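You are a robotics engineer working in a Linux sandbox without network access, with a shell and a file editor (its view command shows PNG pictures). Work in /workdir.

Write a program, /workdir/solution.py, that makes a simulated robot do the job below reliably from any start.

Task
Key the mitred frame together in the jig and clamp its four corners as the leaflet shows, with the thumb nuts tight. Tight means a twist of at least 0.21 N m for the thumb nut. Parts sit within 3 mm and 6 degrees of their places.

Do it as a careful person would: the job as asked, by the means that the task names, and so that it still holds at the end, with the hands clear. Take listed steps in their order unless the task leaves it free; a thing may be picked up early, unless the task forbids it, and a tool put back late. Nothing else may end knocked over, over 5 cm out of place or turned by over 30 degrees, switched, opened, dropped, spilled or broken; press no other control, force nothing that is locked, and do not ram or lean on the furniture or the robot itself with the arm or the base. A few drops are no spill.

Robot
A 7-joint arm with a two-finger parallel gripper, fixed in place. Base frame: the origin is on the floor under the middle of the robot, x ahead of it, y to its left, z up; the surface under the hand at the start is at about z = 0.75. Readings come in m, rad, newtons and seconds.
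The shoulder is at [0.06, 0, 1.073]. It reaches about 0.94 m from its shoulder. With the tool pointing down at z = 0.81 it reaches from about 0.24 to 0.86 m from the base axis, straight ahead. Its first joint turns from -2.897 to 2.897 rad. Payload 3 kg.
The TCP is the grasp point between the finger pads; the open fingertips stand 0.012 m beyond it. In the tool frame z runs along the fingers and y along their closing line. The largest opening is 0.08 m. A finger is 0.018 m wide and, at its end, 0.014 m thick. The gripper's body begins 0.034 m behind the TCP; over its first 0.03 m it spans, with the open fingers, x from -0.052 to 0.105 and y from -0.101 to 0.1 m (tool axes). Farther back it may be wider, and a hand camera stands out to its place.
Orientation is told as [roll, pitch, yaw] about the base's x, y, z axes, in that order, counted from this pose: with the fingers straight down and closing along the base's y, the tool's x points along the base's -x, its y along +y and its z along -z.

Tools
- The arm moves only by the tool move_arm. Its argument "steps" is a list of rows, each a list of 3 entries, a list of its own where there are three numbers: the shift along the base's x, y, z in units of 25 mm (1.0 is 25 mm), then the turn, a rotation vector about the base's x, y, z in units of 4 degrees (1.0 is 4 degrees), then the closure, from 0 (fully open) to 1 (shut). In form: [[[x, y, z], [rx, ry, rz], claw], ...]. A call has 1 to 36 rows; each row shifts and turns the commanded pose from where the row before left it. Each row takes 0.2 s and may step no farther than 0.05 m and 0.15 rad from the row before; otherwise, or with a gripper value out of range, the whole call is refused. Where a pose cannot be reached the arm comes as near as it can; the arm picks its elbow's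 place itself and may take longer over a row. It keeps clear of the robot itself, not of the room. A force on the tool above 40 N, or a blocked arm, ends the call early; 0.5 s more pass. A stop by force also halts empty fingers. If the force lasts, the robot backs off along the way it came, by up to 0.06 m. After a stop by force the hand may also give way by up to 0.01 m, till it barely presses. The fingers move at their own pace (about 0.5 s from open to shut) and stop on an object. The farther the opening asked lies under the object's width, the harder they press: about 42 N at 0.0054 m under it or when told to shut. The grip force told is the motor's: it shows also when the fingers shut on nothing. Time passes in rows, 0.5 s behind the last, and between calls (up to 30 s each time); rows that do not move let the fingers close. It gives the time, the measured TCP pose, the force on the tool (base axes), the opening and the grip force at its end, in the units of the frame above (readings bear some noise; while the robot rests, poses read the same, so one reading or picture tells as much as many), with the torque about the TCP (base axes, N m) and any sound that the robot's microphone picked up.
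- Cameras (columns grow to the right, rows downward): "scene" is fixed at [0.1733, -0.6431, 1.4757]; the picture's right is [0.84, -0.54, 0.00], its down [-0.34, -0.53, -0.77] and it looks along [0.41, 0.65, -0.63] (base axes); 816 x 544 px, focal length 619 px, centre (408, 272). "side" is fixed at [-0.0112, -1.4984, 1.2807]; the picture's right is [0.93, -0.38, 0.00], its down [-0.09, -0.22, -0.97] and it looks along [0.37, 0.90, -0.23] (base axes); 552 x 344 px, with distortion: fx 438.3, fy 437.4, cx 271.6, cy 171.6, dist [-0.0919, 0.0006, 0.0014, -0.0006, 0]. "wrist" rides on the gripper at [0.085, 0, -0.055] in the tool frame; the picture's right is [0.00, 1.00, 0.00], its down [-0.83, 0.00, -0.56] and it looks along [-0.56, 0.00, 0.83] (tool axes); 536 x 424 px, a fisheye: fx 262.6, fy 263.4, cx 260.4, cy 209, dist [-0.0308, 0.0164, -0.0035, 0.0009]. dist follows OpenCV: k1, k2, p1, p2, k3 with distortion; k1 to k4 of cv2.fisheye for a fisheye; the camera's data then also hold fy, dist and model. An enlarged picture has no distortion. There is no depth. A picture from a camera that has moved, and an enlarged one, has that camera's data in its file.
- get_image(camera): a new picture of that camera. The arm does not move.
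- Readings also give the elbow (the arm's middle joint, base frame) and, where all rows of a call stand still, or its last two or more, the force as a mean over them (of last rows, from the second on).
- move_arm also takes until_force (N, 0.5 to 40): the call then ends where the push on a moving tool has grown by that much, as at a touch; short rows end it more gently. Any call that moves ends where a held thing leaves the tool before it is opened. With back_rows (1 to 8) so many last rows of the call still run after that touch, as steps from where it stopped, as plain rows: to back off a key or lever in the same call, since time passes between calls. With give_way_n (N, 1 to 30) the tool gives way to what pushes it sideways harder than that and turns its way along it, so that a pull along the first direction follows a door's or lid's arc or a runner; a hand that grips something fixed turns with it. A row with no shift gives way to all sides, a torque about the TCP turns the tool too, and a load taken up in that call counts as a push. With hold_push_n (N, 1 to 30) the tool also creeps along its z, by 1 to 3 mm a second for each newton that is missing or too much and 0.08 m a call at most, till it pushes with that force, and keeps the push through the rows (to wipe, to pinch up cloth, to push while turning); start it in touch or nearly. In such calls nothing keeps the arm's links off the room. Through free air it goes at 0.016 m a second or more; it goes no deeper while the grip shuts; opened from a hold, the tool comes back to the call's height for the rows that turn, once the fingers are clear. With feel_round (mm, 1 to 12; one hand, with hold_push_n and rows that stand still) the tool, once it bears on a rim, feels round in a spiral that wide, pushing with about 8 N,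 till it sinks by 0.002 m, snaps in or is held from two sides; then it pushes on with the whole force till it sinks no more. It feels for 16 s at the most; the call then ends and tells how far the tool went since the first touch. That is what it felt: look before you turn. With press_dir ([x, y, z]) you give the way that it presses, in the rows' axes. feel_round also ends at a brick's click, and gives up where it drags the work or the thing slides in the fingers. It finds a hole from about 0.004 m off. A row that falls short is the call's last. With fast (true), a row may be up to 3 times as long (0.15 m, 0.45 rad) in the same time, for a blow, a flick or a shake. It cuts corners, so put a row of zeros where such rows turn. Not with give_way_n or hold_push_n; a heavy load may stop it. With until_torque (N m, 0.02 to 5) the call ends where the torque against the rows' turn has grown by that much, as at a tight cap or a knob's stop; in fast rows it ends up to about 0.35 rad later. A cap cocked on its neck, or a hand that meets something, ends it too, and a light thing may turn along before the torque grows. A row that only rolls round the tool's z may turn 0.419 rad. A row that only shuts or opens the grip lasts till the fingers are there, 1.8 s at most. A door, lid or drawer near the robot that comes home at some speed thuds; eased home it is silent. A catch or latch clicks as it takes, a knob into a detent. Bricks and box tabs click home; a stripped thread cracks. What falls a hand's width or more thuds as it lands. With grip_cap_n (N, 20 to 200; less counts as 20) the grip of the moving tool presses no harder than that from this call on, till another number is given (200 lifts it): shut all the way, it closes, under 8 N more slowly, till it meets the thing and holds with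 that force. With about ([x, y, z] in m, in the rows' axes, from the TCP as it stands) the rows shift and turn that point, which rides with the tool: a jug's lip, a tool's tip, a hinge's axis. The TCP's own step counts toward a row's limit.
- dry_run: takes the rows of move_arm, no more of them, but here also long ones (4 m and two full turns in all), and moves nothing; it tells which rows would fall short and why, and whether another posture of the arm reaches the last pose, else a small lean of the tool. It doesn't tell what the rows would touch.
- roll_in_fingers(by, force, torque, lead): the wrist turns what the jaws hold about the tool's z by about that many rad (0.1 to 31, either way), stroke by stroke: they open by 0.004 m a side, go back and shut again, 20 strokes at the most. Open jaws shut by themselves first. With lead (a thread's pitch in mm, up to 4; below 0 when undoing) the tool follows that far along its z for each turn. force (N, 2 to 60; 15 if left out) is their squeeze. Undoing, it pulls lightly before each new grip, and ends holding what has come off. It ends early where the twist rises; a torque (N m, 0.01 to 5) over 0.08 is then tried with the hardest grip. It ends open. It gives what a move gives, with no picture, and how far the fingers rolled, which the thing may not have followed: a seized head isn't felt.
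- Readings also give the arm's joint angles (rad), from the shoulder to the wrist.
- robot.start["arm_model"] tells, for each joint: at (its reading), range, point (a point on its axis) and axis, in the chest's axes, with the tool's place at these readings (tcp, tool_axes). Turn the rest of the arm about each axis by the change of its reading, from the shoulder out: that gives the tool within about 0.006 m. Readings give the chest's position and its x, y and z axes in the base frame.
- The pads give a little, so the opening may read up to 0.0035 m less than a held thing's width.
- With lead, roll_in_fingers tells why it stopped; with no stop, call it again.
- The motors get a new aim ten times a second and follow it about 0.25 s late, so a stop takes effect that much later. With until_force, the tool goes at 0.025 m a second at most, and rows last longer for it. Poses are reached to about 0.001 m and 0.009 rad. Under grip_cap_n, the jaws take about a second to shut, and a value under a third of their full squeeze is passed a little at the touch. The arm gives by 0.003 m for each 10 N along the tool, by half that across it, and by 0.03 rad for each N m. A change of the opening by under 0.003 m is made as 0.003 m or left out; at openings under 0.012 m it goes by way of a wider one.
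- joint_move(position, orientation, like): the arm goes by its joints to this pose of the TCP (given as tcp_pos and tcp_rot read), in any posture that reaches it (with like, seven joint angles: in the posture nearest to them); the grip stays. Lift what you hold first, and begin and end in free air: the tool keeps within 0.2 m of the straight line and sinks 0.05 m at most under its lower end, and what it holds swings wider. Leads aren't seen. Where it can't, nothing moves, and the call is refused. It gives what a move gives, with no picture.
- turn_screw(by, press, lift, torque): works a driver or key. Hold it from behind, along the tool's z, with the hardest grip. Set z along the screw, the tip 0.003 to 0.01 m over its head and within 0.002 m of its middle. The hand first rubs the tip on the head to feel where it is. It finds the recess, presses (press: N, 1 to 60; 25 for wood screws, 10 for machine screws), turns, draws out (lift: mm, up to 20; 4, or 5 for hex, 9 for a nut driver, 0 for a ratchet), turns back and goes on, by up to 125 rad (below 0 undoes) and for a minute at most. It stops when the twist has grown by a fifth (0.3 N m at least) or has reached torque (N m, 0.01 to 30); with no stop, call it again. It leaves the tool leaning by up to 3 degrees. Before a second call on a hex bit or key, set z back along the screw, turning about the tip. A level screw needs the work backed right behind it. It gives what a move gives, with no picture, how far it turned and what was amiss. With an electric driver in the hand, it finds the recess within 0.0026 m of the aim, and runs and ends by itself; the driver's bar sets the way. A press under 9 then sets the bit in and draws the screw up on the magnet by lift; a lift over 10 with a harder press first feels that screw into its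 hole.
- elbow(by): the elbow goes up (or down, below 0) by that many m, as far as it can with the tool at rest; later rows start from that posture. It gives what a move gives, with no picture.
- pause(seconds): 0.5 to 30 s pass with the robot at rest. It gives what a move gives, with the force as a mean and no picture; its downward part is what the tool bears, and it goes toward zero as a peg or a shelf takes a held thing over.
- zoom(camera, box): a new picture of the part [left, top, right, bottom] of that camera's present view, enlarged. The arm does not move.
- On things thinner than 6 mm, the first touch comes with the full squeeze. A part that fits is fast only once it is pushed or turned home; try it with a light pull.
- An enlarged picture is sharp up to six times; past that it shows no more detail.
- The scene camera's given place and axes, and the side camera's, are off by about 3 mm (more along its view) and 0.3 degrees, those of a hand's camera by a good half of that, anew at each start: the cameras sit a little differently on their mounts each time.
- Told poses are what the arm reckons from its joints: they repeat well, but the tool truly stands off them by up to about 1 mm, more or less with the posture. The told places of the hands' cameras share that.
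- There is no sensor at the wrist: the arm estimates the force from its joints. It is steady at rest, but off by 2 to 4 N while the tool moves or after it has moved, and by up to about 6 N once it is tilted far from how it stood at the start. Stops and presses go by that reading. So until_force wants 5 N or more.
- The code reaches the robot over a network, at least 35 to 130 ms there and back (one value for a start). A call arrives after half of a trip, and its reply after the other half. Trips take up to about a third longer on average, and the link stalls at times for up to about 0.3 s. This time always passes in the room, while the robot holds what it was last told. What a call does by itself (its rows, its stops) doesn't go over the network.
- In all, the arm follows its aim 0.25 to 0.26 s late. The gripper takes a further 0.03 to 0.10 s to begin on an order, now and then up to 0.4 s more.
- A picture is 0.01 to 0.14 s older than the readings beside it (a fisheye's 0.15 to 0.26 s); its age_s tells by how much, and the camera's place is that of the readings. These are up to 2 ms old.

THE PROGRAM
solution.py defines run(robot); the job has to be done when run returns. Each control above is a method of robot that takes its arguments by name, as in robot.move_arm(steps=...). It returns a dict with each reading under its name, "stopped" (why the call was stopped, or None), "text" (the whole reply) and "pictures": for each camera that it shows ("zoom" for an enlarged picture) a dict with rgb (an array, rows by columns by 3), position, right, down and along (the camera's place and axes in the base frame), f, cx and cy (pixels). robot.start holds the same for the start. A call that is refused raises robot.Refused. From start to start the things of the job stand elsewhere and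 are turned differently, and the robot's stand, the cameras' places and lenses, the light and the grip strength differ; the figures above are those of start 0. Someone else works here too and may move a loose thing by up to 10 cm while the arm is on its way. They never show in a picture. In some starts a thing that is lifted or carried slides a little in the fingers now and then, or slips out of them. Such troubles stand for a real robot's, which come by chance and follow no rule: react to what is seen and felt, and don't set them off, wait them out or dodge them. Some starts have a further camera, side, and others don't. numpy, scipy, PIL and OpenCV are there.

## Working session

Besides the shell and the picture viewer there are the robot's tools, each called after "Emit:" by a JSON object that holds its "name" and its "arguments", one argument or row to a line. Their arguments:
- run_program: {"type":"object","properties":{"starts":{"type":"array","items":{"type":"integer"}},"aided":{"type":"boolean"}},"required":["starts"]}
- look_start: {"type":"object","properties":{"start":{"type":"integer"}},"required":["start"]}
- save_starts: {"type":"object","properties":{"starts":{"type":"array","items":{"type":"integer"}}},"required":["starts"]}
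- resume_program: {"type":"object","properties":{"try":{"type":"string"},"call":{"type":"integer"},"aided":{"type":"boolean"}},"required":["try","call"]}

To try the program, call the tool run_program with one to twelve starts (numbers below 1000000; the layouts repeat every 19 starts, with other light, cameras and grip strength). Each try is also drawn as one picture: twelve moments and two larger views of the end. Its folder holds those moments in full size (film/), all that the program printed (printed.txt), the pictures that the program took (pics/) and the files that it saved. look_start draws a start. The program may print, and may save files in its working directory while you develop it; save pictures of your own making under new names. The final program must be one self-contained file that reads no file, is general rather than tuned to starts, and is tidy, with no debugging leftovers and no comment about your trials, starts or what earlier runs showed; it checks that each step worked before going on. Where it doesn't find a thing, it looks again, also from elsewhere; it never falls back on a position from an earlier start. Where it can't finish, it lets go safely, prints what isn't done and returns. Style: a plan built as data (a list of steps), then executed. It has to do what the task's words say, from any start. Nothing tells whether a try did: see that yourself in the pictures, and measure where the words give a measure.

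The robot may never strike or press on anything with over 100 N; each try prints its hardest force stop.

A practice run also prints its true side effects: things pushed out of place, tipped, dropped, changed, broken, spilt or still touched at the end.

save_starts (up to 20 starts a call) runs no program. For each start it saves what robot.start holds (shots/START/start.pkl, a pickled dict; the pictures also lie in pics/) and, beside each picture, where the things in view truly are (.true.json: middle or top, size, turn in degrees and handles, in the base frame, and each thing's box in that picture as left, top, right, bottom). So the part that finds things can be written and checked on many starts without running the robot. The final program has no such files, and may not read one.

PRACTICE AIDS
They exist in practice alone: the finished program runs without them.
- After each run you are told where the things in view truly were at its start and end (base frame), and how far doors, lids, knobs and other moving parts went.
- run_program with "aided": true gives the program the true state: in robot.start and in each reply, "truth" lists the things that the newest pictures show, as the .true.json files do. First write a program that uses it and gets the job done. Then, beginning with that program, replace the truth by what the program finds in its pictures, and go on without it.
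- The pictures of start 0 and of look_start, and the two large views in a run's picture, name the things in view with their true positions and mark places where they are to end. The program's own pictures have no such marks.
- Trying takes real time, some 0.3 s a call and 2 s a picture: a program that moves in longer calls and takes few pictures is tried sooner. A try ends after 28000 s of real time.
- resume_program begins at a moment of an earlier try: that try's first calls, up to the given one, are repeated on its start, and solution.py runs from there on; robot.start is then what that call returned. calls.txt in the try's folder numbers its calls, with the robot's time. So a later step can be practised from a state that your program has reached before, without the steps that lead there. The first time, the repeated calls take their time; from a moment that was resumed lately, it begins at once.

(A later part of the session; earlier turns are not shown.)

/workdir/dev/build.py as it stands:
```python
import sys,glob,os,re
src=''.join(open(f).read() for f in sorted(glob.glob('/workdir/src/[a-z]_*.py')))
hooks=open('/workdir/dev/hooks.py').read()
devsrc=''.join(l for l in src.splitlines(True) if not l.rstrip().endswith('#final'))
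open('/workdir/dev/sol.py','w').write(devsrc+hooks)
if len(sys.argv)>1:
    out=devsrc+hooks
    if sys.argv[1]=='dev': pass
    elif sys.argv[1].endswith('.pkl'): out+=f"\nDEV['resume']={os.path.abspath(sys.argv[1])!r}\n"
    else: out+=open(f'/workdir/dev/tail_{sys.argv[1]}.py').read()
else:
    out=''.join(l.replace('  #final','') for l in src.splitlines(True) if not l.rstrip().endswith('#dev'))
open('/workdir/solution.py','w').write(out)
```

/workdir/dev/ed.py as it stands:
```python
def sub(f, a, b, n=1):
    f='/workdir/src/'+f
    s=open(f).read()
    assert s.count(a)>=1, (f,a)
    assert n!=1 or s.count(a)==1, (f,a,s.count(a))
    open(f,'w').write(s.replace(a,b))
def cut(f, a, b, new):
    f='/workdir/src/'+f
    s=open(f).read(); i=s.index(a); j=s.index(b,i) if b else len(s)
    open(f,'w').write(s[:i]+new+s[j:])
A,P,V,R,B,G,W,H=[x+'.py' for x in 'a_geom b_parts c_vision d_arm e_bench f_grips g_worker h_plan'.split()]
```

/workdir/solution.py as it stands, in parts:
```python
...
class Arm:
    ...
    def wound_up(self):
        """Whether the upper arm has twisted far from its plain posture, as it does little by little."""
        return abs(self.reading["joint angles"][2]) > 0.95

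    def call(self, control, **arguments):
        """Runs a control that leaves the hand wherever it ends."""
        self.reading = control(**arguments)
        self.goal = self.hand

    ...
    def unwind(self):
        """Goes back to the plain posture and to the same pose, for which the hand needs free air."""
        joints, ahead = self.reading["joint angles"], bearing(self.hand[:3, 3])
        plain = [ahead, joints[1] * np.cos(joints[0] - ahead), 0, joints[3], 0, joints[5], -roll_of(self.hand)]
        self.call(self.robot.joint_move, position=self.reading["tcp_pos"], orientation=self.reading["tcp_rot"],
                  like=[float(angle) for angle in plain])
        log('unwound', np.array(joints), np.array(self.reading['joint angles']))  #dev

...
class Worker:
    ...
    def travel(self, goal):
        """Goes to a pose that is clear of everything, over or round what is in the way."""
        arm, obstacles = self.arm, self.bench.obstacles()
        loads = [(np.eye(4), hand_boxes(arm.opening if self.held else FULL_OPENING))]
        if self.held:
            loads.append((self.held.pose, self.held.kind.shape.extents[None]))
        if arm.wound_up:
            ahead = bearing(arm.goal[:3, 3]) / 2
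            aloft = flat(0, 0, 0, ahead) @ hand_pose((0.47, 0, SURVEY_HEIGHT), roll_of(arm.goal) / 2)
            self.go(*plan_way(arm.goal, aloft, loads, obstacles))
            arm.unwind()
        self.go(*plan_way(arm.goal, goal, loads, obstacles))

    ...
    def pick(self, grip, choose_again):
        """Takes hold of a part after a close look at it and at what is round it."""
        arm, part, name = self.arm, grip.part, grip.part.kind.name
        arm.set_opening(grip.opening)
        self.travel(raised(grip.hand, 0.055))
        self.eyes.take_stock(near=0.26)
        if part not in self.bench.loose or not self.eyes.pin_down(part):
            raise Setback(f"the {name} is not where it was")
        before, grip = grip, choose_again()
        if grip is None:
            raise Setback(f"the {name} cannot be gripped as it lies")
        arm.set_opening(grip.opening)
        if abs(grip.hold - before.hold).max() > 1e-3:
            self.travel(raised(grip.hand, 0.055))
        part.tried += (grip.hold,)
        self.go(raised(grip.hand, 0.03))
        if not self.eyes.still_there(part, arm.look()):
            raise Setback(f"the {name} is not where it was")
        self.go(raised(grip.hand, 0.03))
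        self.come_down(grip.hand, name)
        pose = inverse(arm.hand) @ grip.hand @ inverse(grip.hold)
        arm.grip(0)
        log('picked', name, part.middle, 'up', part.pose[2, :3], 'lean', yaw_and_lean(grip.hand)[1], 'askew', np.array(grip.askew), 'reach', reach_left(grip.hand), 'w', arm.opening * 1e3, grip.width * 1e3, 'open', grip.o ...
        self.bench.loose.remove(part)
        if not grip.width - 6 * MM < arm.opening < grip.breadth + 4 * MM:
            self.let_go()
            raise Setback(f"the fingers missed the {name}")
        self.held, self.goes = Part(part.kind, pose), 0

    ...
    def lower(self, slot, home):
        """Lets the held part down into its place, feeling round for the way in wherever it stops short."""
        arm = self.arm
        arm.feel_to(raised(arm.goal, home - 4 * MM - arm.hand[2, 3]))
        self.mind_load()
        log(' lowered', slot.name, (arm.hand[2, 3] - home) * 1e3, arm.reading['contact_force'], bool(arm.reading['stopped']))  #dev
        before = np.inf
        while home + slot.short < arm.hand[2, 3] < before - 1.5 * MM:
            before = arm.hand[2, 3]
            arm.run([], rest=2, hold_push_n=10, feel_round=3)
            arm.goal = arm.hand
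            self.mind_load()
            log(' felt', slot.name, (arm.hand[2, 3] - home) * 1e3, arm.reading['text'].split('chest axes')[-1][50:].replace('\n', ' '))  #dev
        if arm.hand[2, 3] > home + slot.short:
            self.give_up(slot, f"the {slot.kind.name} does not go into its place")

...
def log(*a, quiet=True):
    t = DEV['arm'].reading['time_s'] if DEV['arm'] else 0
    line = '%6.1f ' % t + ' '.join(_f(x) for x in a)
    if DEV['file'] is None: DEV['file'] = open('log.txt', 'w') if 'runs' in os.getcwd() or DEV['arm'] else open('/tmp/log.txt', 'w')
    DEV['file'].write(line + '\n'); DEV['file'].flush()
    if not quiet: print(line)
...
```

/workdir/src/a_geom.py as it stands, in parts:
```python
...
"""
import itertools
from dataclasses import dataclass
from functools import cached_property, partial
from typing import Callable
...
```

```bash
cd /workdir && cat src/f_grips.py
```

```text
# --------------------------------------------------------------------------- choosing grips and ways

LEANS = np.array([-30, -25, -20, -10, 0, 10, 20, 30, 35, 40, 45, 50]) * DEG     # of the hand, about its closing line
UPS = np.array([-UP @ turn((0, lean, 0)) @ turn((tilt, 0, 0)) for lean in LEANS for tilt in span(0.7, 5 * DEG)])


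@dataclass
class Grip:
    part: Part
    hand: np.ndarray
    width: float        # the part's size between the shut fingers
    breadth: float      # its size between them before they shut
    merit: float
    askew: tuple = (0, 0, 0)    # the turn that they give it as they shut
    opening: float = FULL_OPENING

    @cached_property
    def hold(self):
        """The hand's pose in the part's axes, once the fingers have shut."""
        return inverse(nudge(frame(self.part.middle), np.r_[STILL, self.askew]) @ self.part.pose) @ self.hand


def likes(kind, pose):
    """All poses in which a part of that kind looks as it does in this one."""
    return [pose @ flat(0, 0, 0, k * kind.period) for k in range(round(2 * np.pi / kind.period))]


def working_grips(part):
    """The upright grips with which a part can be fitted."""
    kind = part.kind
    yaws = kind.closing - np.pi / 2 + np.arange(0, 2 * np.pi - 1e-6, min(kind.period, np.pi))
    return [Grip(part, part.pose @ hand_pose(kind.grip_at, yaw) @ frame((slide * MM, 0, 0)),
                 kind.width, kind.width, -0.04 * rank)
            for yaw in yaws for rank, slide in enumerate(kind.slides)]


def closing_lines(part):
    """The lines, not too steep, along which the fingers can shut on a part: (line, how far askew, drawback)."""
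    kind = part.kind
    side = min(kind.period / 2, np.pi / 2)
    lines = [([np.cos(angle), np.sin(angle), 0], side / 2, 0.4 * (abs(wrap(angle - kind.closing, 2 * side)) > 0.1))
             for angle in np.arange(0, 6.2, side)] + [(UP, 0.3, 0), (-UP, 0.3, 0)]
    lines = [(part.pose[:3, :3] @ line, askew, drawback) for line, askew, drawback in lines]
    return [entry for entry in lines if abs(entry[0][2]) < 0.66]


def best_up(kind, hold, width):
    """The way, in a held part's axes, to point up as it is set down, and that way's drawback.

    It is as near the part's own upright as the hand allows, with little height left to fall."""
    ups = np.vstack([UP, UPS @ hold[:3, :3].T])
    boxes = hand_boxes(width + 8 * MM)
    hand_low = ups @ hold[:3, 3] + (boxes * (ups @ hold[:3, :3])[:, None, :, None]).min(3).sum(2).min(1)
    low = (kind.shape.corners @ ups.T).min(0)
    drawbacks = (np.arccos(ups[:, 2].clip(-1, 1)) + 15 * (ups @ kind.shape.middle - low)
                 + np.maximum(1.5 - (hand_low - low) / MM, 0))
    return ups[drawbacks.argmin()], drawbacks.min()


def rough_grips(part):
    """Grips that are good enough to carry a part elsewhere: leaning ones, and ones that close askew.

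    The less of a tipped part's tilt a grip lets the hand take out, the lower its merit."""
    kind, grips = part.kind, []
    corners, bulk, middle = carry(part.pose, kind.shape.corners), part.bulk, part.middle
    half_height = np.ptp(kind.shape.extents[abs(part.pose[2, :3]).argmax()]) / 2
    for line, most_askew, drawback in closing_lines(part):
        width = np.ptp(corners @ line)
        for twist, tilt in itertools.product(span(most_askew, 15 * DEG), span(10 * DEG, 5 * DEG)):
            upright = hand_pose(middle, np.arctan2(line[1], line[0]) - np.pi / 2 + twist)
            if np.ptp(corners @ upright[:3, 1]) > FULL_OPENING - 12 * MM:
                continue
            for lean, slide, rise in itertools.product(LEANS, kind.slides, (3 * MM, 9 * MM, 27 * MM)):
                hand = upright @ frame((slide * MM, 0, 0), turn((0, lean, 0)) @ turn((tilt, 0, 0)))
                short = np.clip(15 * MM - reach_left(hand), 0, 11 * MM)
                hand = shifted(hand, short * unit(SHOULDER - hand[:3, 3]) @ hand[:3, ::2] @ hand[:3, ::2].T)
                hand = raised(hand, middle[2] - half_height + rise - lowest(hand, hand_boxes(width + 10 * MM)))
                pads = carry(hand, grid([-9 * MM, 9 * MM], [-width / 2, width / 2], [FINGERTIP]))[:, 2]
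                if reach_left(hand) < 0 or middle[2] + half_height - pads.reshape(2, 2).min(0).max() < 7 * MM:
                    continue
                grip = Grip(part, hand, width, np.ptp(corners @ hand[:3, 1]), 0, turn_onto(line, hand[:3, 1]))
                grip.merit = -(drawback + 1.5 * np.linalg.norm(grip.askew) + abs(tilt) + 0.7 * abs(lean)
                               + abs(slide) / 200 + 8 * rise + 3 * best_up(kind, grip.hold, width)[1])
                if gap(bulk, hand, PALM) > 2 * MM:
                    grips.append(grip)
    return grips


def best_grip(grips, obstacles, also=lambda grip: 1.0):
    """The best grip that the arm can take without touching anything; also() rates what it is good for."""
    for grip in grips:
        grip.merit += ease_of(grip.hand) / 2 - sum(abs(grip.hold - hold).max() < 4 * MM for hold in grip.part.tried)
    best, best_merit = None, -np.inf
    for grip in sorted(grips, key=lambda grip: -grip.merit):
        hand = grip.hand
        if grip.merit + 1.5 <= best_merit or ease_of(hand) < 0.1:
            continue
        room, grip.opening = max((min(room_for(obstacles, hand, opening), (opening - grip.breadth) / 2), opening)
                                 for opening in grip.breadth + np.array([5, 8, 12]) * MM)
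        use = also(grip) if room > 1.2 * MM else -1
        merit = grip.merit + min(room / (5 * MM), 1) + use / 2
        if use > 0 and merit > best_merit:
            best, best_merit = grip, merit
    if best is not None:
        best.merit = best_merit
    return best


def ways_out(part, bench):
    """The level ways in which a part can slide towards open ground within reach, the best first."""
    walls = bulk_of(bench.fixtures() + bench.assembly())
    over = walls[:, 2] - part.bulk[:, 2].min()
    ways, lengths = ring(1, count=24), np.arange(0, 0.35, 0.01)
    spots = part.middle[:2] + ways[:, None] * lengths[:, None]
    room = cKDTree(walls[(over > 2 * MM) & (over < 0.07), :2]).query(spots)[0]
    blocked = np.minimum.accumulate(room, 1) < min(room[0, 0], part.kind.width / 2) - 4 * MM
    remote = np.maximum(abs(np.linalg.norm(spots, axis=2) - 0.6) - 0.15, 0)
    merits = np.minimum(room, 0.07) - 0.06 * lengths - 0.25 * remote - blocked
    return np.c_[ways, np.zeros(len(ways))][np.argsort(-merits[:, 2:].max(1))]


def best_drag(part, bench):
    """A pose for shut fingers on top of a part and a shift that draws it towards the open; None if there is none."""
    top, obstacles = [*part.middle[:2], part.bulk[:, 2].max()], bench.obstacles(but=part)
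    rolls, leans = sorted(np.mean(ROLL_RANGE) + span(120 * DEG, 15 * DEG), key=abs), sorted(LEANS[::2], key=abs)
    for shift, lean, roll in itertools.product(0.04 * ways_out(part, bench)[:5], leans, rolls):
        hand = hand_pose(top, bearing(top) + roll) @ frame(axes=turn((0, lean, 0))) @ frame((0, 0, -FINGERTIP))
        if all(ease_of(pose) > 0.1 and room_for(obstacles, pose, 0) > 0.8 * MM
               for pose in (shifted(hand, shift * share) for share in np.linspace(0, 1, 5))):
            return hand, shift
    return None


def best_place(kind, place, hold, obstacles):
    """Of a place's likes the one that suits the hold best, as (ease, pose); the ease is below 0 if none does."""
    boxes = hand_boxes(kind.width + 8 * MM)
    rated = sorted(((ease_of(pose @ hold), pose) for pose in likes(kind, place)), key=first, reverse=True)
    return next(((ease, pose) for ease, pose in rated if gap(obstacles, pose @ hold, boxes) > 0.5 * MM), (-1, place))


def free_stroke(point, obstacles):
    """The widest clockwise stroke of an upright hand at a point, in sixths of a turn: (first yaw, angle)."""
    yaws = bearing(point) + np.mean(ROLL_RANGE) + span(140 * DEG, 10 * DEG)
    rooms = np.array([gap(obstacles, hand_pose(point, yaw), PALM) for yaw in yaws])
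    for sixths in (4, 3, 2, 1):
        runs = np.lib.stride_tricks.sliding_window_view(rooms, 6 * sixths + 3).min(1)
        best = np.argmax(runs - abs(np.arange(len(runs)) - len(runs) / 2) * 1e-5)
        if runs[best] > 7 * MM or sixths == 1:
            if sixths < 4: log(' stroke', sixths * 60, 'room', runs[best] * 1e3, quiet=False)  #dev
            return yaws[best + 6 * sixths + 2], sixths * 60 * DEG


def free_spot(bench, held, width, near):
    """A pose for a held part, near a pose of the hand, where it is easy to grip again; None if there is none."""
    kind, hold = held.kind, inverse(held.pose)
    lying, obstacles = resting(kind.shape, best_up(kind, hold, width)[0], STILL, TABLE), bench.obstacles()
    spots = grid(np.arange(0.37, 0.7, 0.03), bench.jig[1, 3] + span(0.48, 0.03), [0])
    spots = spots[np.linalg.norm(spots, axis=1) < 0.69]
    for pose in held.tried:
        spots = spots[np.linalg.norm(spots[:, :2] - pose[:2, 3], axis=1) > 0.1]
    room = cKDTree(obstacles[:, :2]).query(spots[:, :2])[0] - min(kind.shape.radius, 0.06)
    order = np.argsort(np.linalg.norm(spots[:, :2] - near[:2, 3], axis=1) - 10 * np.minimum(room, 0.045))
    for spot in spots[order[:60]]:
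        poses = [flat(*spot, yaw) @ lying for yaw in span(np.pi, 20 * DEG)]
        for pose in sorted(poses, key=lambda pose: abs(roll_of(pose @ hold) - roll_of(near))):
            hands = [pose @ hold, *(hand_pose(pose[:3, 3] + UP * 0.02, yaw_of(pose) + kind.closing + side)
                                    for side in (-np.pi / 2, np.pi / 2))]
            if (min(ease_of(hand) for hand in hands) > 0.7 and gap(obstacles, pose, kind.shape.extents[None]) > 0.022
                    and gap(obstacles, hands[0], hand_boxes(FULL_OPENING)) > 6 * MM):
                return pose
    return None


def vantage(hand, obstacles):
    """The pose, moved towards the middle of the arm's range as far as is needed to take it safely."""
    way = [0.5, 0, TABLE + 0.3] - hand[:3, 3]
    poses = (shifted(hand, way * share) for share in np.linspace(0, 1, 25))
    safe = (pose for pose in poses if ease_of(pose) > 0.3 and room_for(obstacles, pose, FULL_OPENING) > 0.02)
    return next(safe, None)


def at_height(hand, z):
    return raised(hand, max(0, z - hand[2, 3]))


def drawn_in(hand):
    """The pose moved towards the robot, clear of the leaflet."""
    return shifted(hand, [min(0, 0.66 - hand[0, 3]), 0, 0])


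def plan_way(start, goal, loads, obstacles):
    """Waypoints up, across and down, on the lowest clear way. loads: (pose in the hand's axes, boxes)."""
    def room(way):
        poses = [pose for a, b in zip(way, way[1:]) for pose in between(a, b, 0.015, 0.12, ease=False)]
        if min(ease_of(pose) for pose in poses) < 0:
            return -1
        return min(gap(obstacles, pose @ at, boxes) for pose in poses for at, boxes in loads)

    hang = max(end[2, 3] - lowest(end @ at, boxes) for end in (start, goal) for at, boxes in loads)
    ways = []
    for floor in (0.052, 0.08, 0.11):
        up, over = (at_height(end, TABLE + floor + hang) for end in (start, goal))
        for detour in ([], [drawn_in(up)], [drawn_in(over)], [drawn_in(up), drawn_in(over)]):
            way = [up, *detour, over]
            ways.append((room(way), way + [goal]))
            if ways[-1][0] > 13 * MM:
                return ways[-1][1]
    log('tight way', max(w[0] for w in ways), start[:3, 3], yaw_and_lean(start), reach_left(start), goal[:3, 3], yaw_and_lean(goal), reach_left(goal))  #dev
    return max(ways, key=first)[1]
```

```bash
cd /workdir; grep -rn "elbow" dev/*.py | grep -v "sol.py" | head; cat dev/hooks.py
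```

```text
dev/basic.py:9:    return ' | '.join(l for l in r['text'].split('\n') if not l.startswith(('chest','elbow')))
dev/tail_exp.py:4:    def q(tag): log(tag, a.hand[:3,3], np.array(a.reading['joint angles']).round(2), np.array(a.reading['elbow']), quiet=False)
dev/tail_exp.py:13:    a.call(robot.elbow,by=0.2); q('elbow'); print(a.reading['text'][:60], '...', a.reading['text'][-200:])
dev/tail_exp.py:15:    a.call(robot.elbow,by=0.2); q('elbow')


import os, time, pickle
DEV = dict(n=0, arm=None, file=None, t0=time.time(), snaps=True)
def _f(a):
    if isinstance(a, np.ndarray): return np.array2string(a, precision=4 if abs(a).max(initial=0) < 1.2 else 2, suppress_small=True, separator=',', max_line_width=200).replace(' ', '')
    if isinstance(a, (float, np.floating)): return '%.3f' % a
    return str(a).replace('np.float64', '')
def log(*a, quiet=True):
    t = DEV['arm'].reading['time_s'] if DEV['arm'] else 0
    line = '%6.1f ' % t + ' '.join(_f(x) for x in a)
    if DEV['file'] is None: DEV['file'] = open('log.txt', 'w') if 'runs' in os.getcwd() or DEV['arm'] else open('/tmp/log.txt', 'w')
    DEV['file'].write(line + '\n'); DEV['file'].flush()
    if not quiet: print(line)
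def snap(v, bodies, name, hiders=()):
    if not DEV['snaps'] or not DEV['arm']: return
    k = 1 if v.fisheye is None else 2
    img = cv2.resize(v.rgb, None, fx=k, fy=k, interpolation=cv2.INTER_CUBIC)
    for i, b in enumerate(bodies):
        pts, _, o = v.edges(*b, [*hiders, *bodies[:i], *bodies[i + 1:]], most=2000)
        if not len(pts): continue
        for p, oo in zip(v.project(pts) * k, o):
            cv2.circle(img, (int((p[0] - .5) * 16), int((p[1] - .5) * 16)), 12, (0, 255, 255) if oo else (255, 0, 255), -1, cv2.LINE_AA, 4)
    os.makedirs('snaps', exist_ok=True); DEV['n'] += 1
    cv2.imwrite('snaps/%03d_%05d_%s.jpg' % (DEV['n'], DEV['arm'].reading['time_s'], name), img[..., ::-1], [1, 85])
def _plain(a):
    if isinstance(a, View): return ('view', a.rgb, a.pose, a.focal, a.centre, a.fisheye, a.hand, a.opening)
    if isinstance(a, Bench): return ('bench', a.jig, a.leaflet, [(KINDS.index(p.kind), p.pose, p.support) for p in a.loose], [(s.name, p) for s, p in a.fitted.items()])
    if isinstance(a, list): return [_plain(x) for x in a]
    return a
def _back(a):
    if isinstance(a, tuple) and len(a) and isinstance(a[0], str):
        if a[0] == 'view': return View(*a[1:])
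        b = Bench(); b.jig, b.leaflet = a[1:3]; b.loose = [Part(KINDS[k], p, s) for k, p, s in a[3]]
        b.fitted = {next(s for s in SLOTS if s.name == n): p for n, p in a[4]}
        return b
    if isinstance(a, list): return [_back(x) for x in a]
    return a
def dump(name, *a):
    if not DEV['arm'] or not DEV.get('dump'): return
    os.makedirs('dumps', exist_ok=True); DEV['d'] = DEV.get('d', 0) + 1
    pickle.dump([_plain(x) for x in a], open('dumps/%03d_%s.pkl' % (DEV['d'], name), 'wb'))
def undump(f): return [_back(x) for x in pickle.load(open(f, 'rb'))]
def mv(motion, pivot):
    m = inverse(pivot) @ motion @ pivot
    return '[%.2f %.2f %.2f|%.1f %.1f %.1f]' % (*m[:3, 3] * 1e3, *Rotation.from_matrix(m[:3, :3]).as_rotvec() * 1e3)
class Counted:
    def __init__(self, robot): self._r = robot; self.start = robot.start; self.Refused = robot.Refused; self.calls = 0
    def __getattr__(self, name):
        f = getattr(self._r, name)
        def g(**k):
            if DEV['arm'] and DEV['arm'].reading['time_s'] > DEV.get('limit', 2600): raise Setback('dev time limit')
            self.calls += 1
            return f(**k)
        return g
def checkpoint(w, step=None):
    a = w.arm; os.makedirs('ck', exist_ok=True)
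    pickle.dump((_plain(w.bench), a.lens, a.camera_error, a.offset, a.goal, a.closure, a.reading, w.eyes.table_colour,
                 w.held and (KINDS.index(w.held.kind), w.held.pose), a.robot.calls, PLAN.index(step) if step in PLAN else 99), open('ck/%d.pkl' % a.robot.calls, 'wb'))
    log('checkpoint', a.robot.calls, step and step.name, 'real', time.time() - DEV['t0'])
def restore(robot, f):
    b, lens, ce, off, goal, cl, reading, tc, held, calls, DEV['first'] = pickle.load(open(f, 'rb'))
    robot.start = dict(reading, pictures={'wrist': lens}); robot.calls = calls
    w = Worker(robot); a = w.arm
    w.bench.__dict__.update(_back(b).__dict__)
    a.camera_error, a.offset, a.goal, a.closure, w.eyes.table_colour = ce, off, goal, cl, tc
    w.held = held and Part(KINDS[held[0]], held[1])
    return w
def dev_worker(robot):
    DEV['dump'] = True
    w = restore(Counted(robot), DEV['resume']) if DEV.get('resume') else Worker(Counted(robot))
    DEV['arm'] = w.arm
    return w, DEV.get('first', 0)
def dev_picked(w, slot):
    """Practice drops, at random."""
    if not DEV.get('drop_p'): return
    a = w.arm
    rng = DEV.setdefault('rng', np.random.default_rng(int(abs(w.bench.jig[1, 3]) * 1e6) + DEV.get('seed', 0)))
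    if slot in DEV.setdefault('dropped', []): return
    DEV['dropped'].append(slot)
    if rng.random() > DEV['drop_p'].get(slot.kind.name, 0): return
    if rng.random() < DEV.get('on_jig', 0.6): at = carry(w.bench.jig, [rng.uniform(-0.16, 0.1), rng.uniform(-0.18, 0.18), 0])
    else: at = a.goal[:3, 3] + 0.4 * rng.random() * (w.bench.jig[:3, 3] - a.goal[:3, 3])
    lean = rng.uniform(-25, 50) * (rng.random() < DEV.get('lean_p', 0.5)) * (0.2 if slot.kind.shape.radius > 0.05 else 1)
    hand = hand_pose(at, bearing(at) + np.clip(roll_of(a.goal), -1, 2.5)) @ frame(axes=turn((0, lean * DEG, 0)))
    box = w.held.kind.shape.extents[None]
    hand = raised(hand, TABLE + 0.052 - lowest(hand @ w.held.pose, box))
    heading = rng.uniform(0, 6.28)
    d = np.array([np.cos(heading), np.sin(heading), 0]) * 0.035
    ob = w.bench.obstacles()
    while min(min(gap(ob, shifted(hand, k * d) @ w.held.pose, box), room_for(ob, shifted(hand, k * d), 0.08)) for k in np.arange(-2, 1.1, 0.25)) < 0.012:
        hand = shifted(hand, [-0.001, 0, 0.005])
    if min(ease_of(shifted(hand, k * d)) for k in (-2, 1)) < 0.3: return
    w.travel(shifted(hand, -2 * d))
    row = lambda c: [(d / 0.025).tolist(), STILL, c]
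    a.call(a.robot.move_arm, steps=[row(1), row(0.1), row(0.1), [STILL, STILL, 0.1], [[0, 0, 1], STILL, 0.1], [STILL, STILL, 1], [STILL, STILL, 1], [STILL, STILL, 1]])
    log('DROPPED', w.held.kind.name, 'lean', lean, 'jig axes', carry(inverse(w.bench.jig), hand[:3, 3]))
    w.mind_load()
def dev_before(w, slot):
    """Practice drags."""
    if slot.kind.name not in DEV.get('drags', ()) or slot in DEV.setdefault('dragged', []) or not w.bench.stock(slot.kind): return
    DEV['dragged'].append(slot)
    part = w.bench.stock(slot.kind)[0]
    way = best_drag(part, w.bench)
    w.begun = True
    if way: w.drag(part, *way)
    else: log('no drag', part.kind.name, part.middle)
```

```bash
cd /workdir && grep -v "patch\|still\|^  File\|^    \S\|^     *[~^]\|^$\|^Refused" runs/035_start66/log.txt | sed -n 8,80p | cut -c1-200
```

```text
  61.1 pin long moulding 0.960 [0.33 -0.43 0.00|0.0 0.0 0.1]
  67.5 picked long moulding [0.5115,0.352,0.7591] up [0.,0.,1.] lean [0.,0.,0.] askew [0,0,0] reach 0.213 w 35.400 36.000 open 48.000 err [-0.0548,-0.0835,0.429] [0.0, 0.9, 0.3] 36.100
  72.2 SETBACK fit the far long moulding it found no way there; nothing moved Traceback (most recent call last):
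              like=[float(angle) for angle in plain])
  72.2  held 0.94 long moulding [-0.49 -0.16 -0.34|0.8 -2.0 -0.7] w 35.400
  75.4 SETBACK fit the far long moulding it found no way there; nothing moved Traceback (most recent call last):
              like=[float(angle) for angle in plain])
  75.4  held 0.91 long moulding [-0.48 -0.21 -0.37|0.6 -2.9 -0.7] w 35.400
  78.0 SETBACK fit the far long moulding it found no way there; nothing moved Traceback (most recent call last):
              like=[float(angle) for angle in plain])
  78.0  held 0.91 long moulding [-0.45 -0.21 -0.30|0.4 -2.8 -1.3] w 35.400
  80.2 SETBACK fit the far long moulding it found no way there; nothing moved Traceback (most recent call last):
              like=[float(angle) for angle in plain])
  80.2  held 0.92 long moulding [-0.48 -0.20 -0.30|0.4 -2.0 -1.2] w 35.400
  81.9 SETBACK fit the far long moulding it found no way there; nothing moved Traceback (most recent call last):
              like=[float(angle) for angle in plain])
  81.9  held 0.92 long moulding [-0.51 -0.18 -0.32|0.7 -1.6 -1.2] w 35.400
  83.7 SETBACK fit the far long moulding it found no way there; nothing moved Traceback (most recent call last):
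              like=[float(angle) for angle in plain])
  83.7  held 0.92 long moulding [-0.48 -0.20 -0.25|0.2 -1.5 -1.2] w 35.400
  85.5 SETBACK fit the far long moulding it found no way there; nothing moved Traceback (most recent call last):
              like=[float(angle) for angle in plain])
  85.5  held 0.88 long moulding [-0.51 -0.19 -0.25|0.7 -1.1 -1.1] w 35.400
  87.3 SETBACK fit the far long moulding it found no way there; nothing moved Traceback (most recent call last):
              like=[float(angle) for angle in plain])
  87.3  held 0.85 long moulding [-0.50 -0.21 -0.29|0.3 -1.8 -0.9] w 35.400
  89.1 SETBACK fit the far long moulding it found no way there; nothing moved Traceback (most recent call last):
              like=[float(angle) for angle in plain])
  89.1  held 0.86 long moulding [-0.49 -0.21 -0.29|0.4 -1.9 -0.8] w 35.400
  90.9 SETBACK fit the far long moulding it found no way there; nothing moved Traceback (most recent call last):
              like=[float(angle) for angle in plain])
  90.9 checkpoint 84 put down what is held real 114.595
  92.6 SETBACK put down what is held it found no way there; nothing moved Traceback (most recent call last):
              like=[float(angle) for angle in plain])
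  94.4 SETBACK put down what is held it found no way there; nothing moved Traceback (most recent call last):
              like=[float(angle) for angle in plain])
  94.4 SETBACK put down what is held there is no room to put the long moulding down 
  94.4 checkpoint 88 move clear real 119.186
 122.2 unwound [-2.21,0.6,2.27,2.53,-0.51,1.08,0.4] [-0.06,-0.38,0.05,2.56,0.03,0.97,-0.03]
```

```bash
cd /workdir && cp -r src /tmp/src_bak7 && sed -n 1,40p src/a_geom.py && python3 - <<'E'
import sys; sys.path.insert(0,'/workdir/dev')
from ed import *
sub(R,'''        """Goes back to the plain posture and to the same pose, for which the hand needs free air."""
''','''        """Goes back to the plain posture and to the same pose, if the robot finds a way. The hand needs free air."""
''')
sub(R,'''        self.call(self.robot.joint_move, position=self.reading["tcp_pos"], orientation=self.reading["tcp_rot"],
                  like=[float(angle) for angle in plain])
''','''        with suppress(self.robot.Refused):
            self.call(self.robot.joint_move, position=self.reading["tcp_pos"], orientation=self.reading["tcp_rot"],
                      like=[float(angle) for angle in plain])
''')
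sub(R,'''abs(self.reading["joint angles"][2]) > 0.95''','''abs(self.reading["joint angles"][2]) > 0.75''')
sub(W,'''            loads.append((self.held.pose, self.held.kind.shape.extents[None]))
        if arm.wound_up:
''','''            loads.append((self.held.pose, self.held.kind.shape.extents[None]))
        elif arm.wound_up:
''')
sub(W,'''log('picked', name, part.middle,''','''log('picked', name, 'q3', arm.reading['joint angles'][2], part.middle,''')
sub(W,'''log(' lowered', slot.name,''','''log(' lowered', slot.name, 'q3', arm.reading['joint angles'][2],''')
sub(A,'import itertools\n','import itertools\nfrom contextlib import suppress\n')
E
python3 dev/build.py dev && python3 -c "import ast;ast.parse(open('solution.py').read())"
```

```text
"""Keys the mitred frame together in its jig and clamps its four corners, in the leaflet's order.

Everything is found with the hand's camera, by laying models of the parts' edges on its pictures. Each part is
measured from close by before it is gripped, lined up with its place in pictures that show both, let down by feel
and checked once it is let go. A part that has been moved or has slipped is looked for again, and set upright if
it has tumbled. The thumb nuts are screwed down until the wrist feels them tight.

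The plan is the list of steps at the end of this file. Poses are 4 by 4 matrices, in metres and radians.
"""
import itertools
from dataclasses import dataclass
from functools import cached_property, partial
from typing import Callable

import cv2
import numpy as np
from scipy import ndimage
from scipy.spatial import cKDTree
from scipy.spatial.transform import Rotation

MM = 1e-3
DEG = np.pi / 180
AHEAD, LEFT, UP = np.eye(3)


# --------------------------------------------------------------------------- poses

def turn(vector):
    """The rotation matrix of a rotation vector."""
    return cv2.Rodrigues(np.asarray(vector, float))[0]


def turn_between(a, b):
    """The rotation vector, in base axes, that takes pose a to pose b."""
    return Rotation.from_matrix(b[:3, :3] @ a[:3, :3].T).as_rotvec()


def turn_onto(a, b):
    """The least rotation vector that takes one unit vector to another."""
    return unit(np.cross(a, b) + [1e-12, 0, 0]) * np.arccos(np.clip(a @ b, -1, 1))
```

Emit:
{"name": "run_program", "arguments": {
  "starts": [66,68]
}}

```text
start 66: the program ran to its end; ended at 1410 s after 871 calls; force stops 1, the hardest at 46 N; side effects: none; picture: runs/036_start66/film.png
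truly, at the start (base frame, m): long mitred moulding middle [0.58, 0.224, 0.759], turned -162.0 degrees; short mitred moulding middle [0.63, 0.541, 0.759], turned 149.0 degrees; long mitred moulding middle [0.512, 0.351, 0.759], turned -174.0 degrees; short mitred moulding middle [0.78, 0.354, 0.759], turned 154.0 degrees; butterfly key middle [0.829, -0.181, 0.764], turned 162.0 degrees; corner hold-down middle [0.606, -0.489, 0.765], turned -159.0 degrees; butterfly key middle [0.438, -0.209, 0.764], turned 73.0 degrees; corner hold-down middle [0.777, -0.469, 0.765], turned -4.0 degrees; butterfly key middle [0.805, -0.261, 0.764], turned 173.0 degrees; corner hold-down middle [0.415, -0.308, 0.765], turned 84.0 degrees; butterfly key middle [0.828, -0.222, 0.764], turned -1.0 degrees; corner hold-down middle [0.825, -0.382, 0.765], turned 127.0 degrees; thumb nut middle [0.544, -0.249, 0.759], turned -104.0 degrees; thumb nut middle [0.375, -0.101, 0.759], turned -140.0 degrees; thumb nut middle [0.602, -0.235, 0.759], turned 146.0 degrees; thumb nut middle [0.689, -0.359, 0.759], turned -3.0 degrees
truly, at the end (base frame, m): long mitred moulding middle [0.593, 0.001, 0.777], turned -90.0 degrees; short mitred moulding middle [0.665, 0.102, 0.777], turned 180.0 degrees; long mitred moulding middle [0.737, 0.0, 0.777], turned 90.0 degrees; short mitred moulding middle [0.666, -0.102, 0.777], turned 0.0 degrees; butterfly key middle [0.593, 0.102, 0.782], turned 43.0 degrees; corner hold-down middle [0.765, 0.129, 0.783], turned -135.0 degrees; butterfly key middle [0.738, 0.102, 0.782], turned 135.0 degrees; corner hold-down middle [0.565, -0.129, 0.783], turned 45.0 degrees; butterfly key middle [0.737, -0.102, 0.782], turned -136.0 degrees; corner hold-down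 middle [0.764, -0.128, 0.783], turned 135.0 degrees; butterfly key middle [0.594, -0.102, 0.782], turned 136.0 degrees; corner hold-down middle [0.566, 0.129, 0.783], turned -45.0 degrees; thumb nut middle [0.559, 0.136, 0.807], turned -19.0 degrees; thumb nut middle [0.771, -0.136, 0.807], turned 15.0 degrees; thumb nut middle [0.559, -0.136, 0.807], turned 10.0 degrees; thumb nut middle [0.771, 0.136, 0.807], turned 150.0 degrees
screw on the far right thumb nut: the thumb nut slipped out of the fingers
screw on the far right thumb nut: a move ended early (stopped in row 3: the force on the tool passed its limit at 46 N (the readings are from after the stop); the commanded pose is now the measured one)
Done.

start 68: the program ran to its end; ended at 1235 s after 794 calls; force stops 0; side effects: none; picture: runs/036_start68/film.png
truly, at the start (base frame, m): long mitred moulding middle [0.588, 0.277, 0.759], turned -177.0 degrees; short mitred moulding middle [0.735, 0.419, 0.759], turned 168.0 degrees; long mitred moulding middle [0.665, 0.343, 0.759], turned 0.0 degrees; short mitred moulding middle [0.495, 0.491, 0.759], turned 79.0 degrees; butterfly key middle [0.407, -0.349, 0.764], turned 114.0 degrees; corner hold-down middle [0.565, -0.194, 0.765], turned -29.0 degrees; butterfly key middle [0.447, -0.354, 0.764], turned -105.0 degrees; corner hold-down middle [0.812, -0.44, 0.765], turned -77.0 degrees; butterfly key middle [0.635, -0.246, 0.764], turned -11.0 degrees; corner hold-down middle [0.699, -0.227, 0.765], turned -51.0 degrees; butterfly key middle [0.61, -0.355, 0.764], turned -60.0 degrees; corner hold-down middle [0.327, -0.147, 0.765], turned -46.0 degrees; thumb nut middle [0.689, -0.322, 0.759], turned -7.0 degrees;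 thumb nut middle [0.746, -0.342, 0.759], turned 179.0 degrees; thumb nut middle [0.467, -0.155, 0.759], turned -140.0 degrees; thumb nut middle [0.804, -0.191, 0.759], turned 48.0 degrees
truly, at the end (base frame, m): long mitred moulding middle [0.737, 0.05, 0.777], turned 90.0 degrees; short mitred moulding middle [0.665, -0.052, 0.777], turned 0.0 degrees; long mitred moulding middle [0.593, 0.05, 0.777], turned -90.0 degrees; short mitred moulding middle [0.665, 0.152, 0.777], turned -180.0 degrees; butterfly key middle [0.737, -0.051, 0.782], turned -134.0 degrees; corner hold-down middle [0.765, -0.079, 0.783], turned 134.0 degrees; butterfly key middle [0.593, 0.152, 0.782], turned 45.0 degrees; corner hold-down middle [0.566, -0.079, 0.783], turned 45.0 degrees; butterfly key middle [0.593, -0.052, 0.782], turned -44.0 degrees; corner hold-down middle [0.764, 0.178, 0.783], turned -135.0 degrees; butterfly key middle [0.737, 0.152, 0.782], turned -45.0 degrees; corner hold-down middle [0.566, 0.178, 0.783], turned -45.0 degrees; thumb nut middle [0.771, 0.186, 0.807], turned 152.0 degrees; thumb nut middle [0.559, 0.186, 0.807], turned -12.0 degrees; thumb nut middle [0.559, -0.086, 0.807], turned 24.0 degrees; thumb nut middle [0.771, -0.086, 0.807], turned 140.0 degrees
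fit the far left butterfly key: the butterfly key slipped out of the fingers
Done.
```

```bash
cd /workdir && grep -n "SETBACK\|STOPPED\|unwound" runs/036_start66/log.txt | cut -c1-220; grep -h "q3" runs/036*/log.txt | awk '{for(i=1;i<=NF;i++) if($i=="q3") printf "%s ", $(i+1)}'; echo; cat dev/lg
```

```text
33:  39.5 unwound [0.23,-0.46,-0.64,2.53,-0.32,1.,-0.19] [-0.45,-0.37,0.01,2.54,0.01,0.96,-0.45]
46:  53.2 unwound [-0.16,-0.44,0.59,2.53,0.29,1.,0.22] [0.44,-0.37,0.02,2.54,0.01,0.96,0.45]
292: 482.8 unwound [0.46,-0.52,-0.77,2.53,-0.41,1.04,0.94] [-0.41,-0.37,0.06,2.55,0.02,0.97,0.59]
399: 775.7 STOPPED stopped in row 4: the held thing left the tool; the commanded pose is now the measured one [0.7718,-0.1335,0.8369] [1.0, 0.5, 0.4]
400: 775.7 SETBACK screw on the far right thumb nut the thumb nut slipped out of the fingers 
436: 872.7 STOPPED stopped in row 3: the force on the tool passed its limit at 46 N (the readings are from after the stop); the commanded pose is now the measured one [0.7714,-0.1361,0.8213] [2.6, -0.3, -1.8]
437: 872.7 SETBACK screw on the far right thumb nut a move ended early (stopped in row 3: the force on the tool passed its limit at 46 N (the readings are from after the stop); the commanded pose is now the measured one)
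0.454 0.147 0.010 0.119 -0.087 -0.082 0.379 -0.101 -0.164 0.075 -0.351 -0.229 -0.185 -0.440 0.283 -0.110 -0.520 -0.103 -0.187 -0.033 -0.068 0.143 -0.070 0.227 0.026 0.342 -0.290 -0.040 -0.183 0.452 0.075 0.480 0.030 0.703 0.309 0.791 -0.113 0.384 0.445 0.161 0.459 0.194 0.269 0.529 0.471 -0.045 -0.358 0.223 -0.284 -0.173 -0.360 0.012 -0.450 0.037 0.213 -0.239 -0.031 -0.201 -0.447 0.007 -0.380 -0.180 -0.192 -0.773 -0.255 0.171 -0.026 0.609 0.087 0.461 -0.084 0.627 -0.136 0.230 
#!/bin/bash
# lg run from to [width] [exclude]
grep -v "patch\|still${5:+\\|$5}" /workdir/runs/$1/log.txt | awk -v a=$2 -v b=$3 '$1>=a && $1<=b' | cut -c1-${4:-200}
```

```bash
cd /workdir && dev/lg 036_start66 755 900 210; ls runs/036_start66/snaps | awk -F_ '$2>=765 && $2<=900'
```

```text
 757.4 pin thumb nut 1.000 [-0.67 -0.41 0.00|0.0 0.0 0.5]
 763.4 picked thumb nut q3 0.075 [0.6026,-0.234,0.7596] up [0.,0.,1.] lean [0.,0.,0.] askew [0,0,0] reach 0.206 w 27.400 28.000 open 40.000 err [-0.8489,-0.1079,-0.162] [-0.1, 1.0, 1.2] 36.000
 767.6  held 0.35 thumb nut [0.31 0.82 0.02|-0.6 -0.2 2.8] w 26.500
 767.6   slid? 0.94 [-1.23 0.88 13.38|0.1 -53.6 1.8]
 767.6   slid? 0.94 [-1.26 0.88 13.42|0.1 -56.7 2.0]
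 767.6   slid? 0.94 [-1.19 0.88 13.33|0.2 -49.9 1.8]
 767.6  sight jig 0.66 [1.16 -0.39 -0.12|0.0 0.2 1.6]
 767.6   miss 2.696 [2.18,1.5,-31.67,-18.72,-45.11,4.91]
 769.6  held 0.97 thumb nut [0.00 -0.02 0.04|0.1 -1.6 1.1] w 26.500
 769.6  sight jig 0.67 [0.20 -0.10 0.00|-0.0 -0.0 0.2]
 769.6   miss 0.484 [0.43,0.15,-0.15,0.,0.,-2.08]
 771.5  held 0.97 thumb nut [0.02 -0.01 0.01|-0.0 -1.7 0.9] w 26.500
 771.5  sight jig 0.64 [-0.05 -0.08 -0.01|-0.0 0.0 -0.0]
 771.5   miss 0.688 [-0.59,-0.27,0.12,0.,0.,-2.31]
 773.5  held 0.97 thumb nut [0.01 -0.02 0.04|-0.1 -1.8 1.6] w 26.500
 773.5  sight jig 0.65 [-0.02 -0.01 -0.00|-0.0 0.0 0.0]
 773.5   miss 0.449 [0.35,0.24,0.04,0.,0.,-1.8]
 775.7 STOPPED stopped in row 4: the held thing left the tool; the commanded pose is now the measured one [0.7718,-0.1335,0.8369] [1.0, 0.5, 0.4]
 775.7 SETBACK screw on the far right thumb nut the thumb nut slipped out of the fingers 
 805.7 oddities [((0.8), (-0.085), 'dark', 8), ((0.8), (-0.165), 'dark', 6), ((0.82), (-0.132), 'dark', 6), ((0.709), (-0.071), 'dark', 6), ((0.705), (-0.078), 'dark', 6), ((0.899), (0.134), 'dark', 10), ((1.02
 821.5   option thumb nut 0.09 [0.0479,0.0981,0.994] True
 821.5   option thumb nut 0.20 [-0.3181,-0.0116,0.948] False
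 821.5   option thumb nut 0.10 [0.0033,0.9978,0.0666] True
 821.5   option thumb nut 0.06 [0.0316,0.0421,-0.9986] True
 821.5   option thumb nut 0.15 [-0.9425,0.0764,0.3254] False
 821.5   option thumb nut 0.28 [-0.7571,0.5723,0.3151] False
 821.5   option thumb nut 0.26 [-0.8903,-0.0288,0.4544] False
 821.5   option thumb nut 0.11 [-0.9407,0.2648,-0.212] False
 821.5 make out thumb nut 0.099 [0.7956,-0.074,0.7821] up [0.0033,0.9978,0.0666]
 851.6   option thumb nut 0.20 [0.0595,-0.0959,0.9936] False
 851.6   option thumb nut 0.12 [0.0307,0.9989,0.0356] False
 851.6   option thumb nut 0.20 [0.1271,-0.1764,-0.9761] True
 851.6   option thumb nut 0.93 [0.0076,0.0065,0.9999] True
 851.6   option thumb nut 0.93 [0.0019,-0.0099,0.9999] True
 851.6   option thumb nut 0.93 [-0.0077,-0.0064,0.9999] True
 851.6   option thumb nut 0.93 [0.0076,0.0066,0.9999] True
 851.6 make out thumb nut 0.930 [0.7713,-0.135,0.8154] up [0.0076,0.0065,0.9999]
 851.6 survey [0, 0, 0, 0, 3] missing 0 jig [0.6654,0.0009] leaflet (array([ 0.88137104, -0.08979095]), (-0.023290710337178756))
 863.6 pin thumb nut 1.000 [-0.26 -0.30 0.00|0.0 0.0 2.6]
 871.5 picked thumb nut q3 0.480 [0.7713,-0.1353,0.8154] up [0.0076,0.0065,0.9999] lean [0.,0.,0.] askew [-0.0007,0.0033,0.] reach 0.081 w 27.400 28.943 open 40.985 err [0.1167,-0.6893,0.4379] [-2.0, 0.4, 0.1] 
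 872.7 STOPPED stopped in row 3: the force on the tool passed its limit at 46 N (the readings are from after the stop); the commanded pose is now the measured one [0.7714,-0.1361,0.8213] [2.6, -0.3, -1.8]
 872.7 SETBACK screw on the far right thumb nut a move ended early (stopped in row 3: the force on the tool passed its limit at 46 N (the readings are from after the stop); the commanded pose is now the measure
 872.7  held 0.86 thumb nut [0.31 -0.18 0.26|-0.4 5.1 3.1] w 27.400
 879.3 put down thumb nut [0.58,-0.3291,0.75] up [0.,0.,1.] lean [-0.01,-0.0115,0.] 0.739
104_00767_sight.jpg
105_00769_sight.jpg
106_00771_sight.jpg
107_00773_sight.jpg
108_00821_stray_0.10.jpg
109_00821_stray_0.10.jpg
110_00821_stray_0.10.jpg
111_00851_stray_0.93.jpg
112_00851_stray_0.93.jpg
113_00851_stray_0.93.jpg
114_00863_pin.jpg
115_00900_stray_0.93.jpg
116_00900_stray_0.93.jpg
117_00900_stray_0.93.jpg
```

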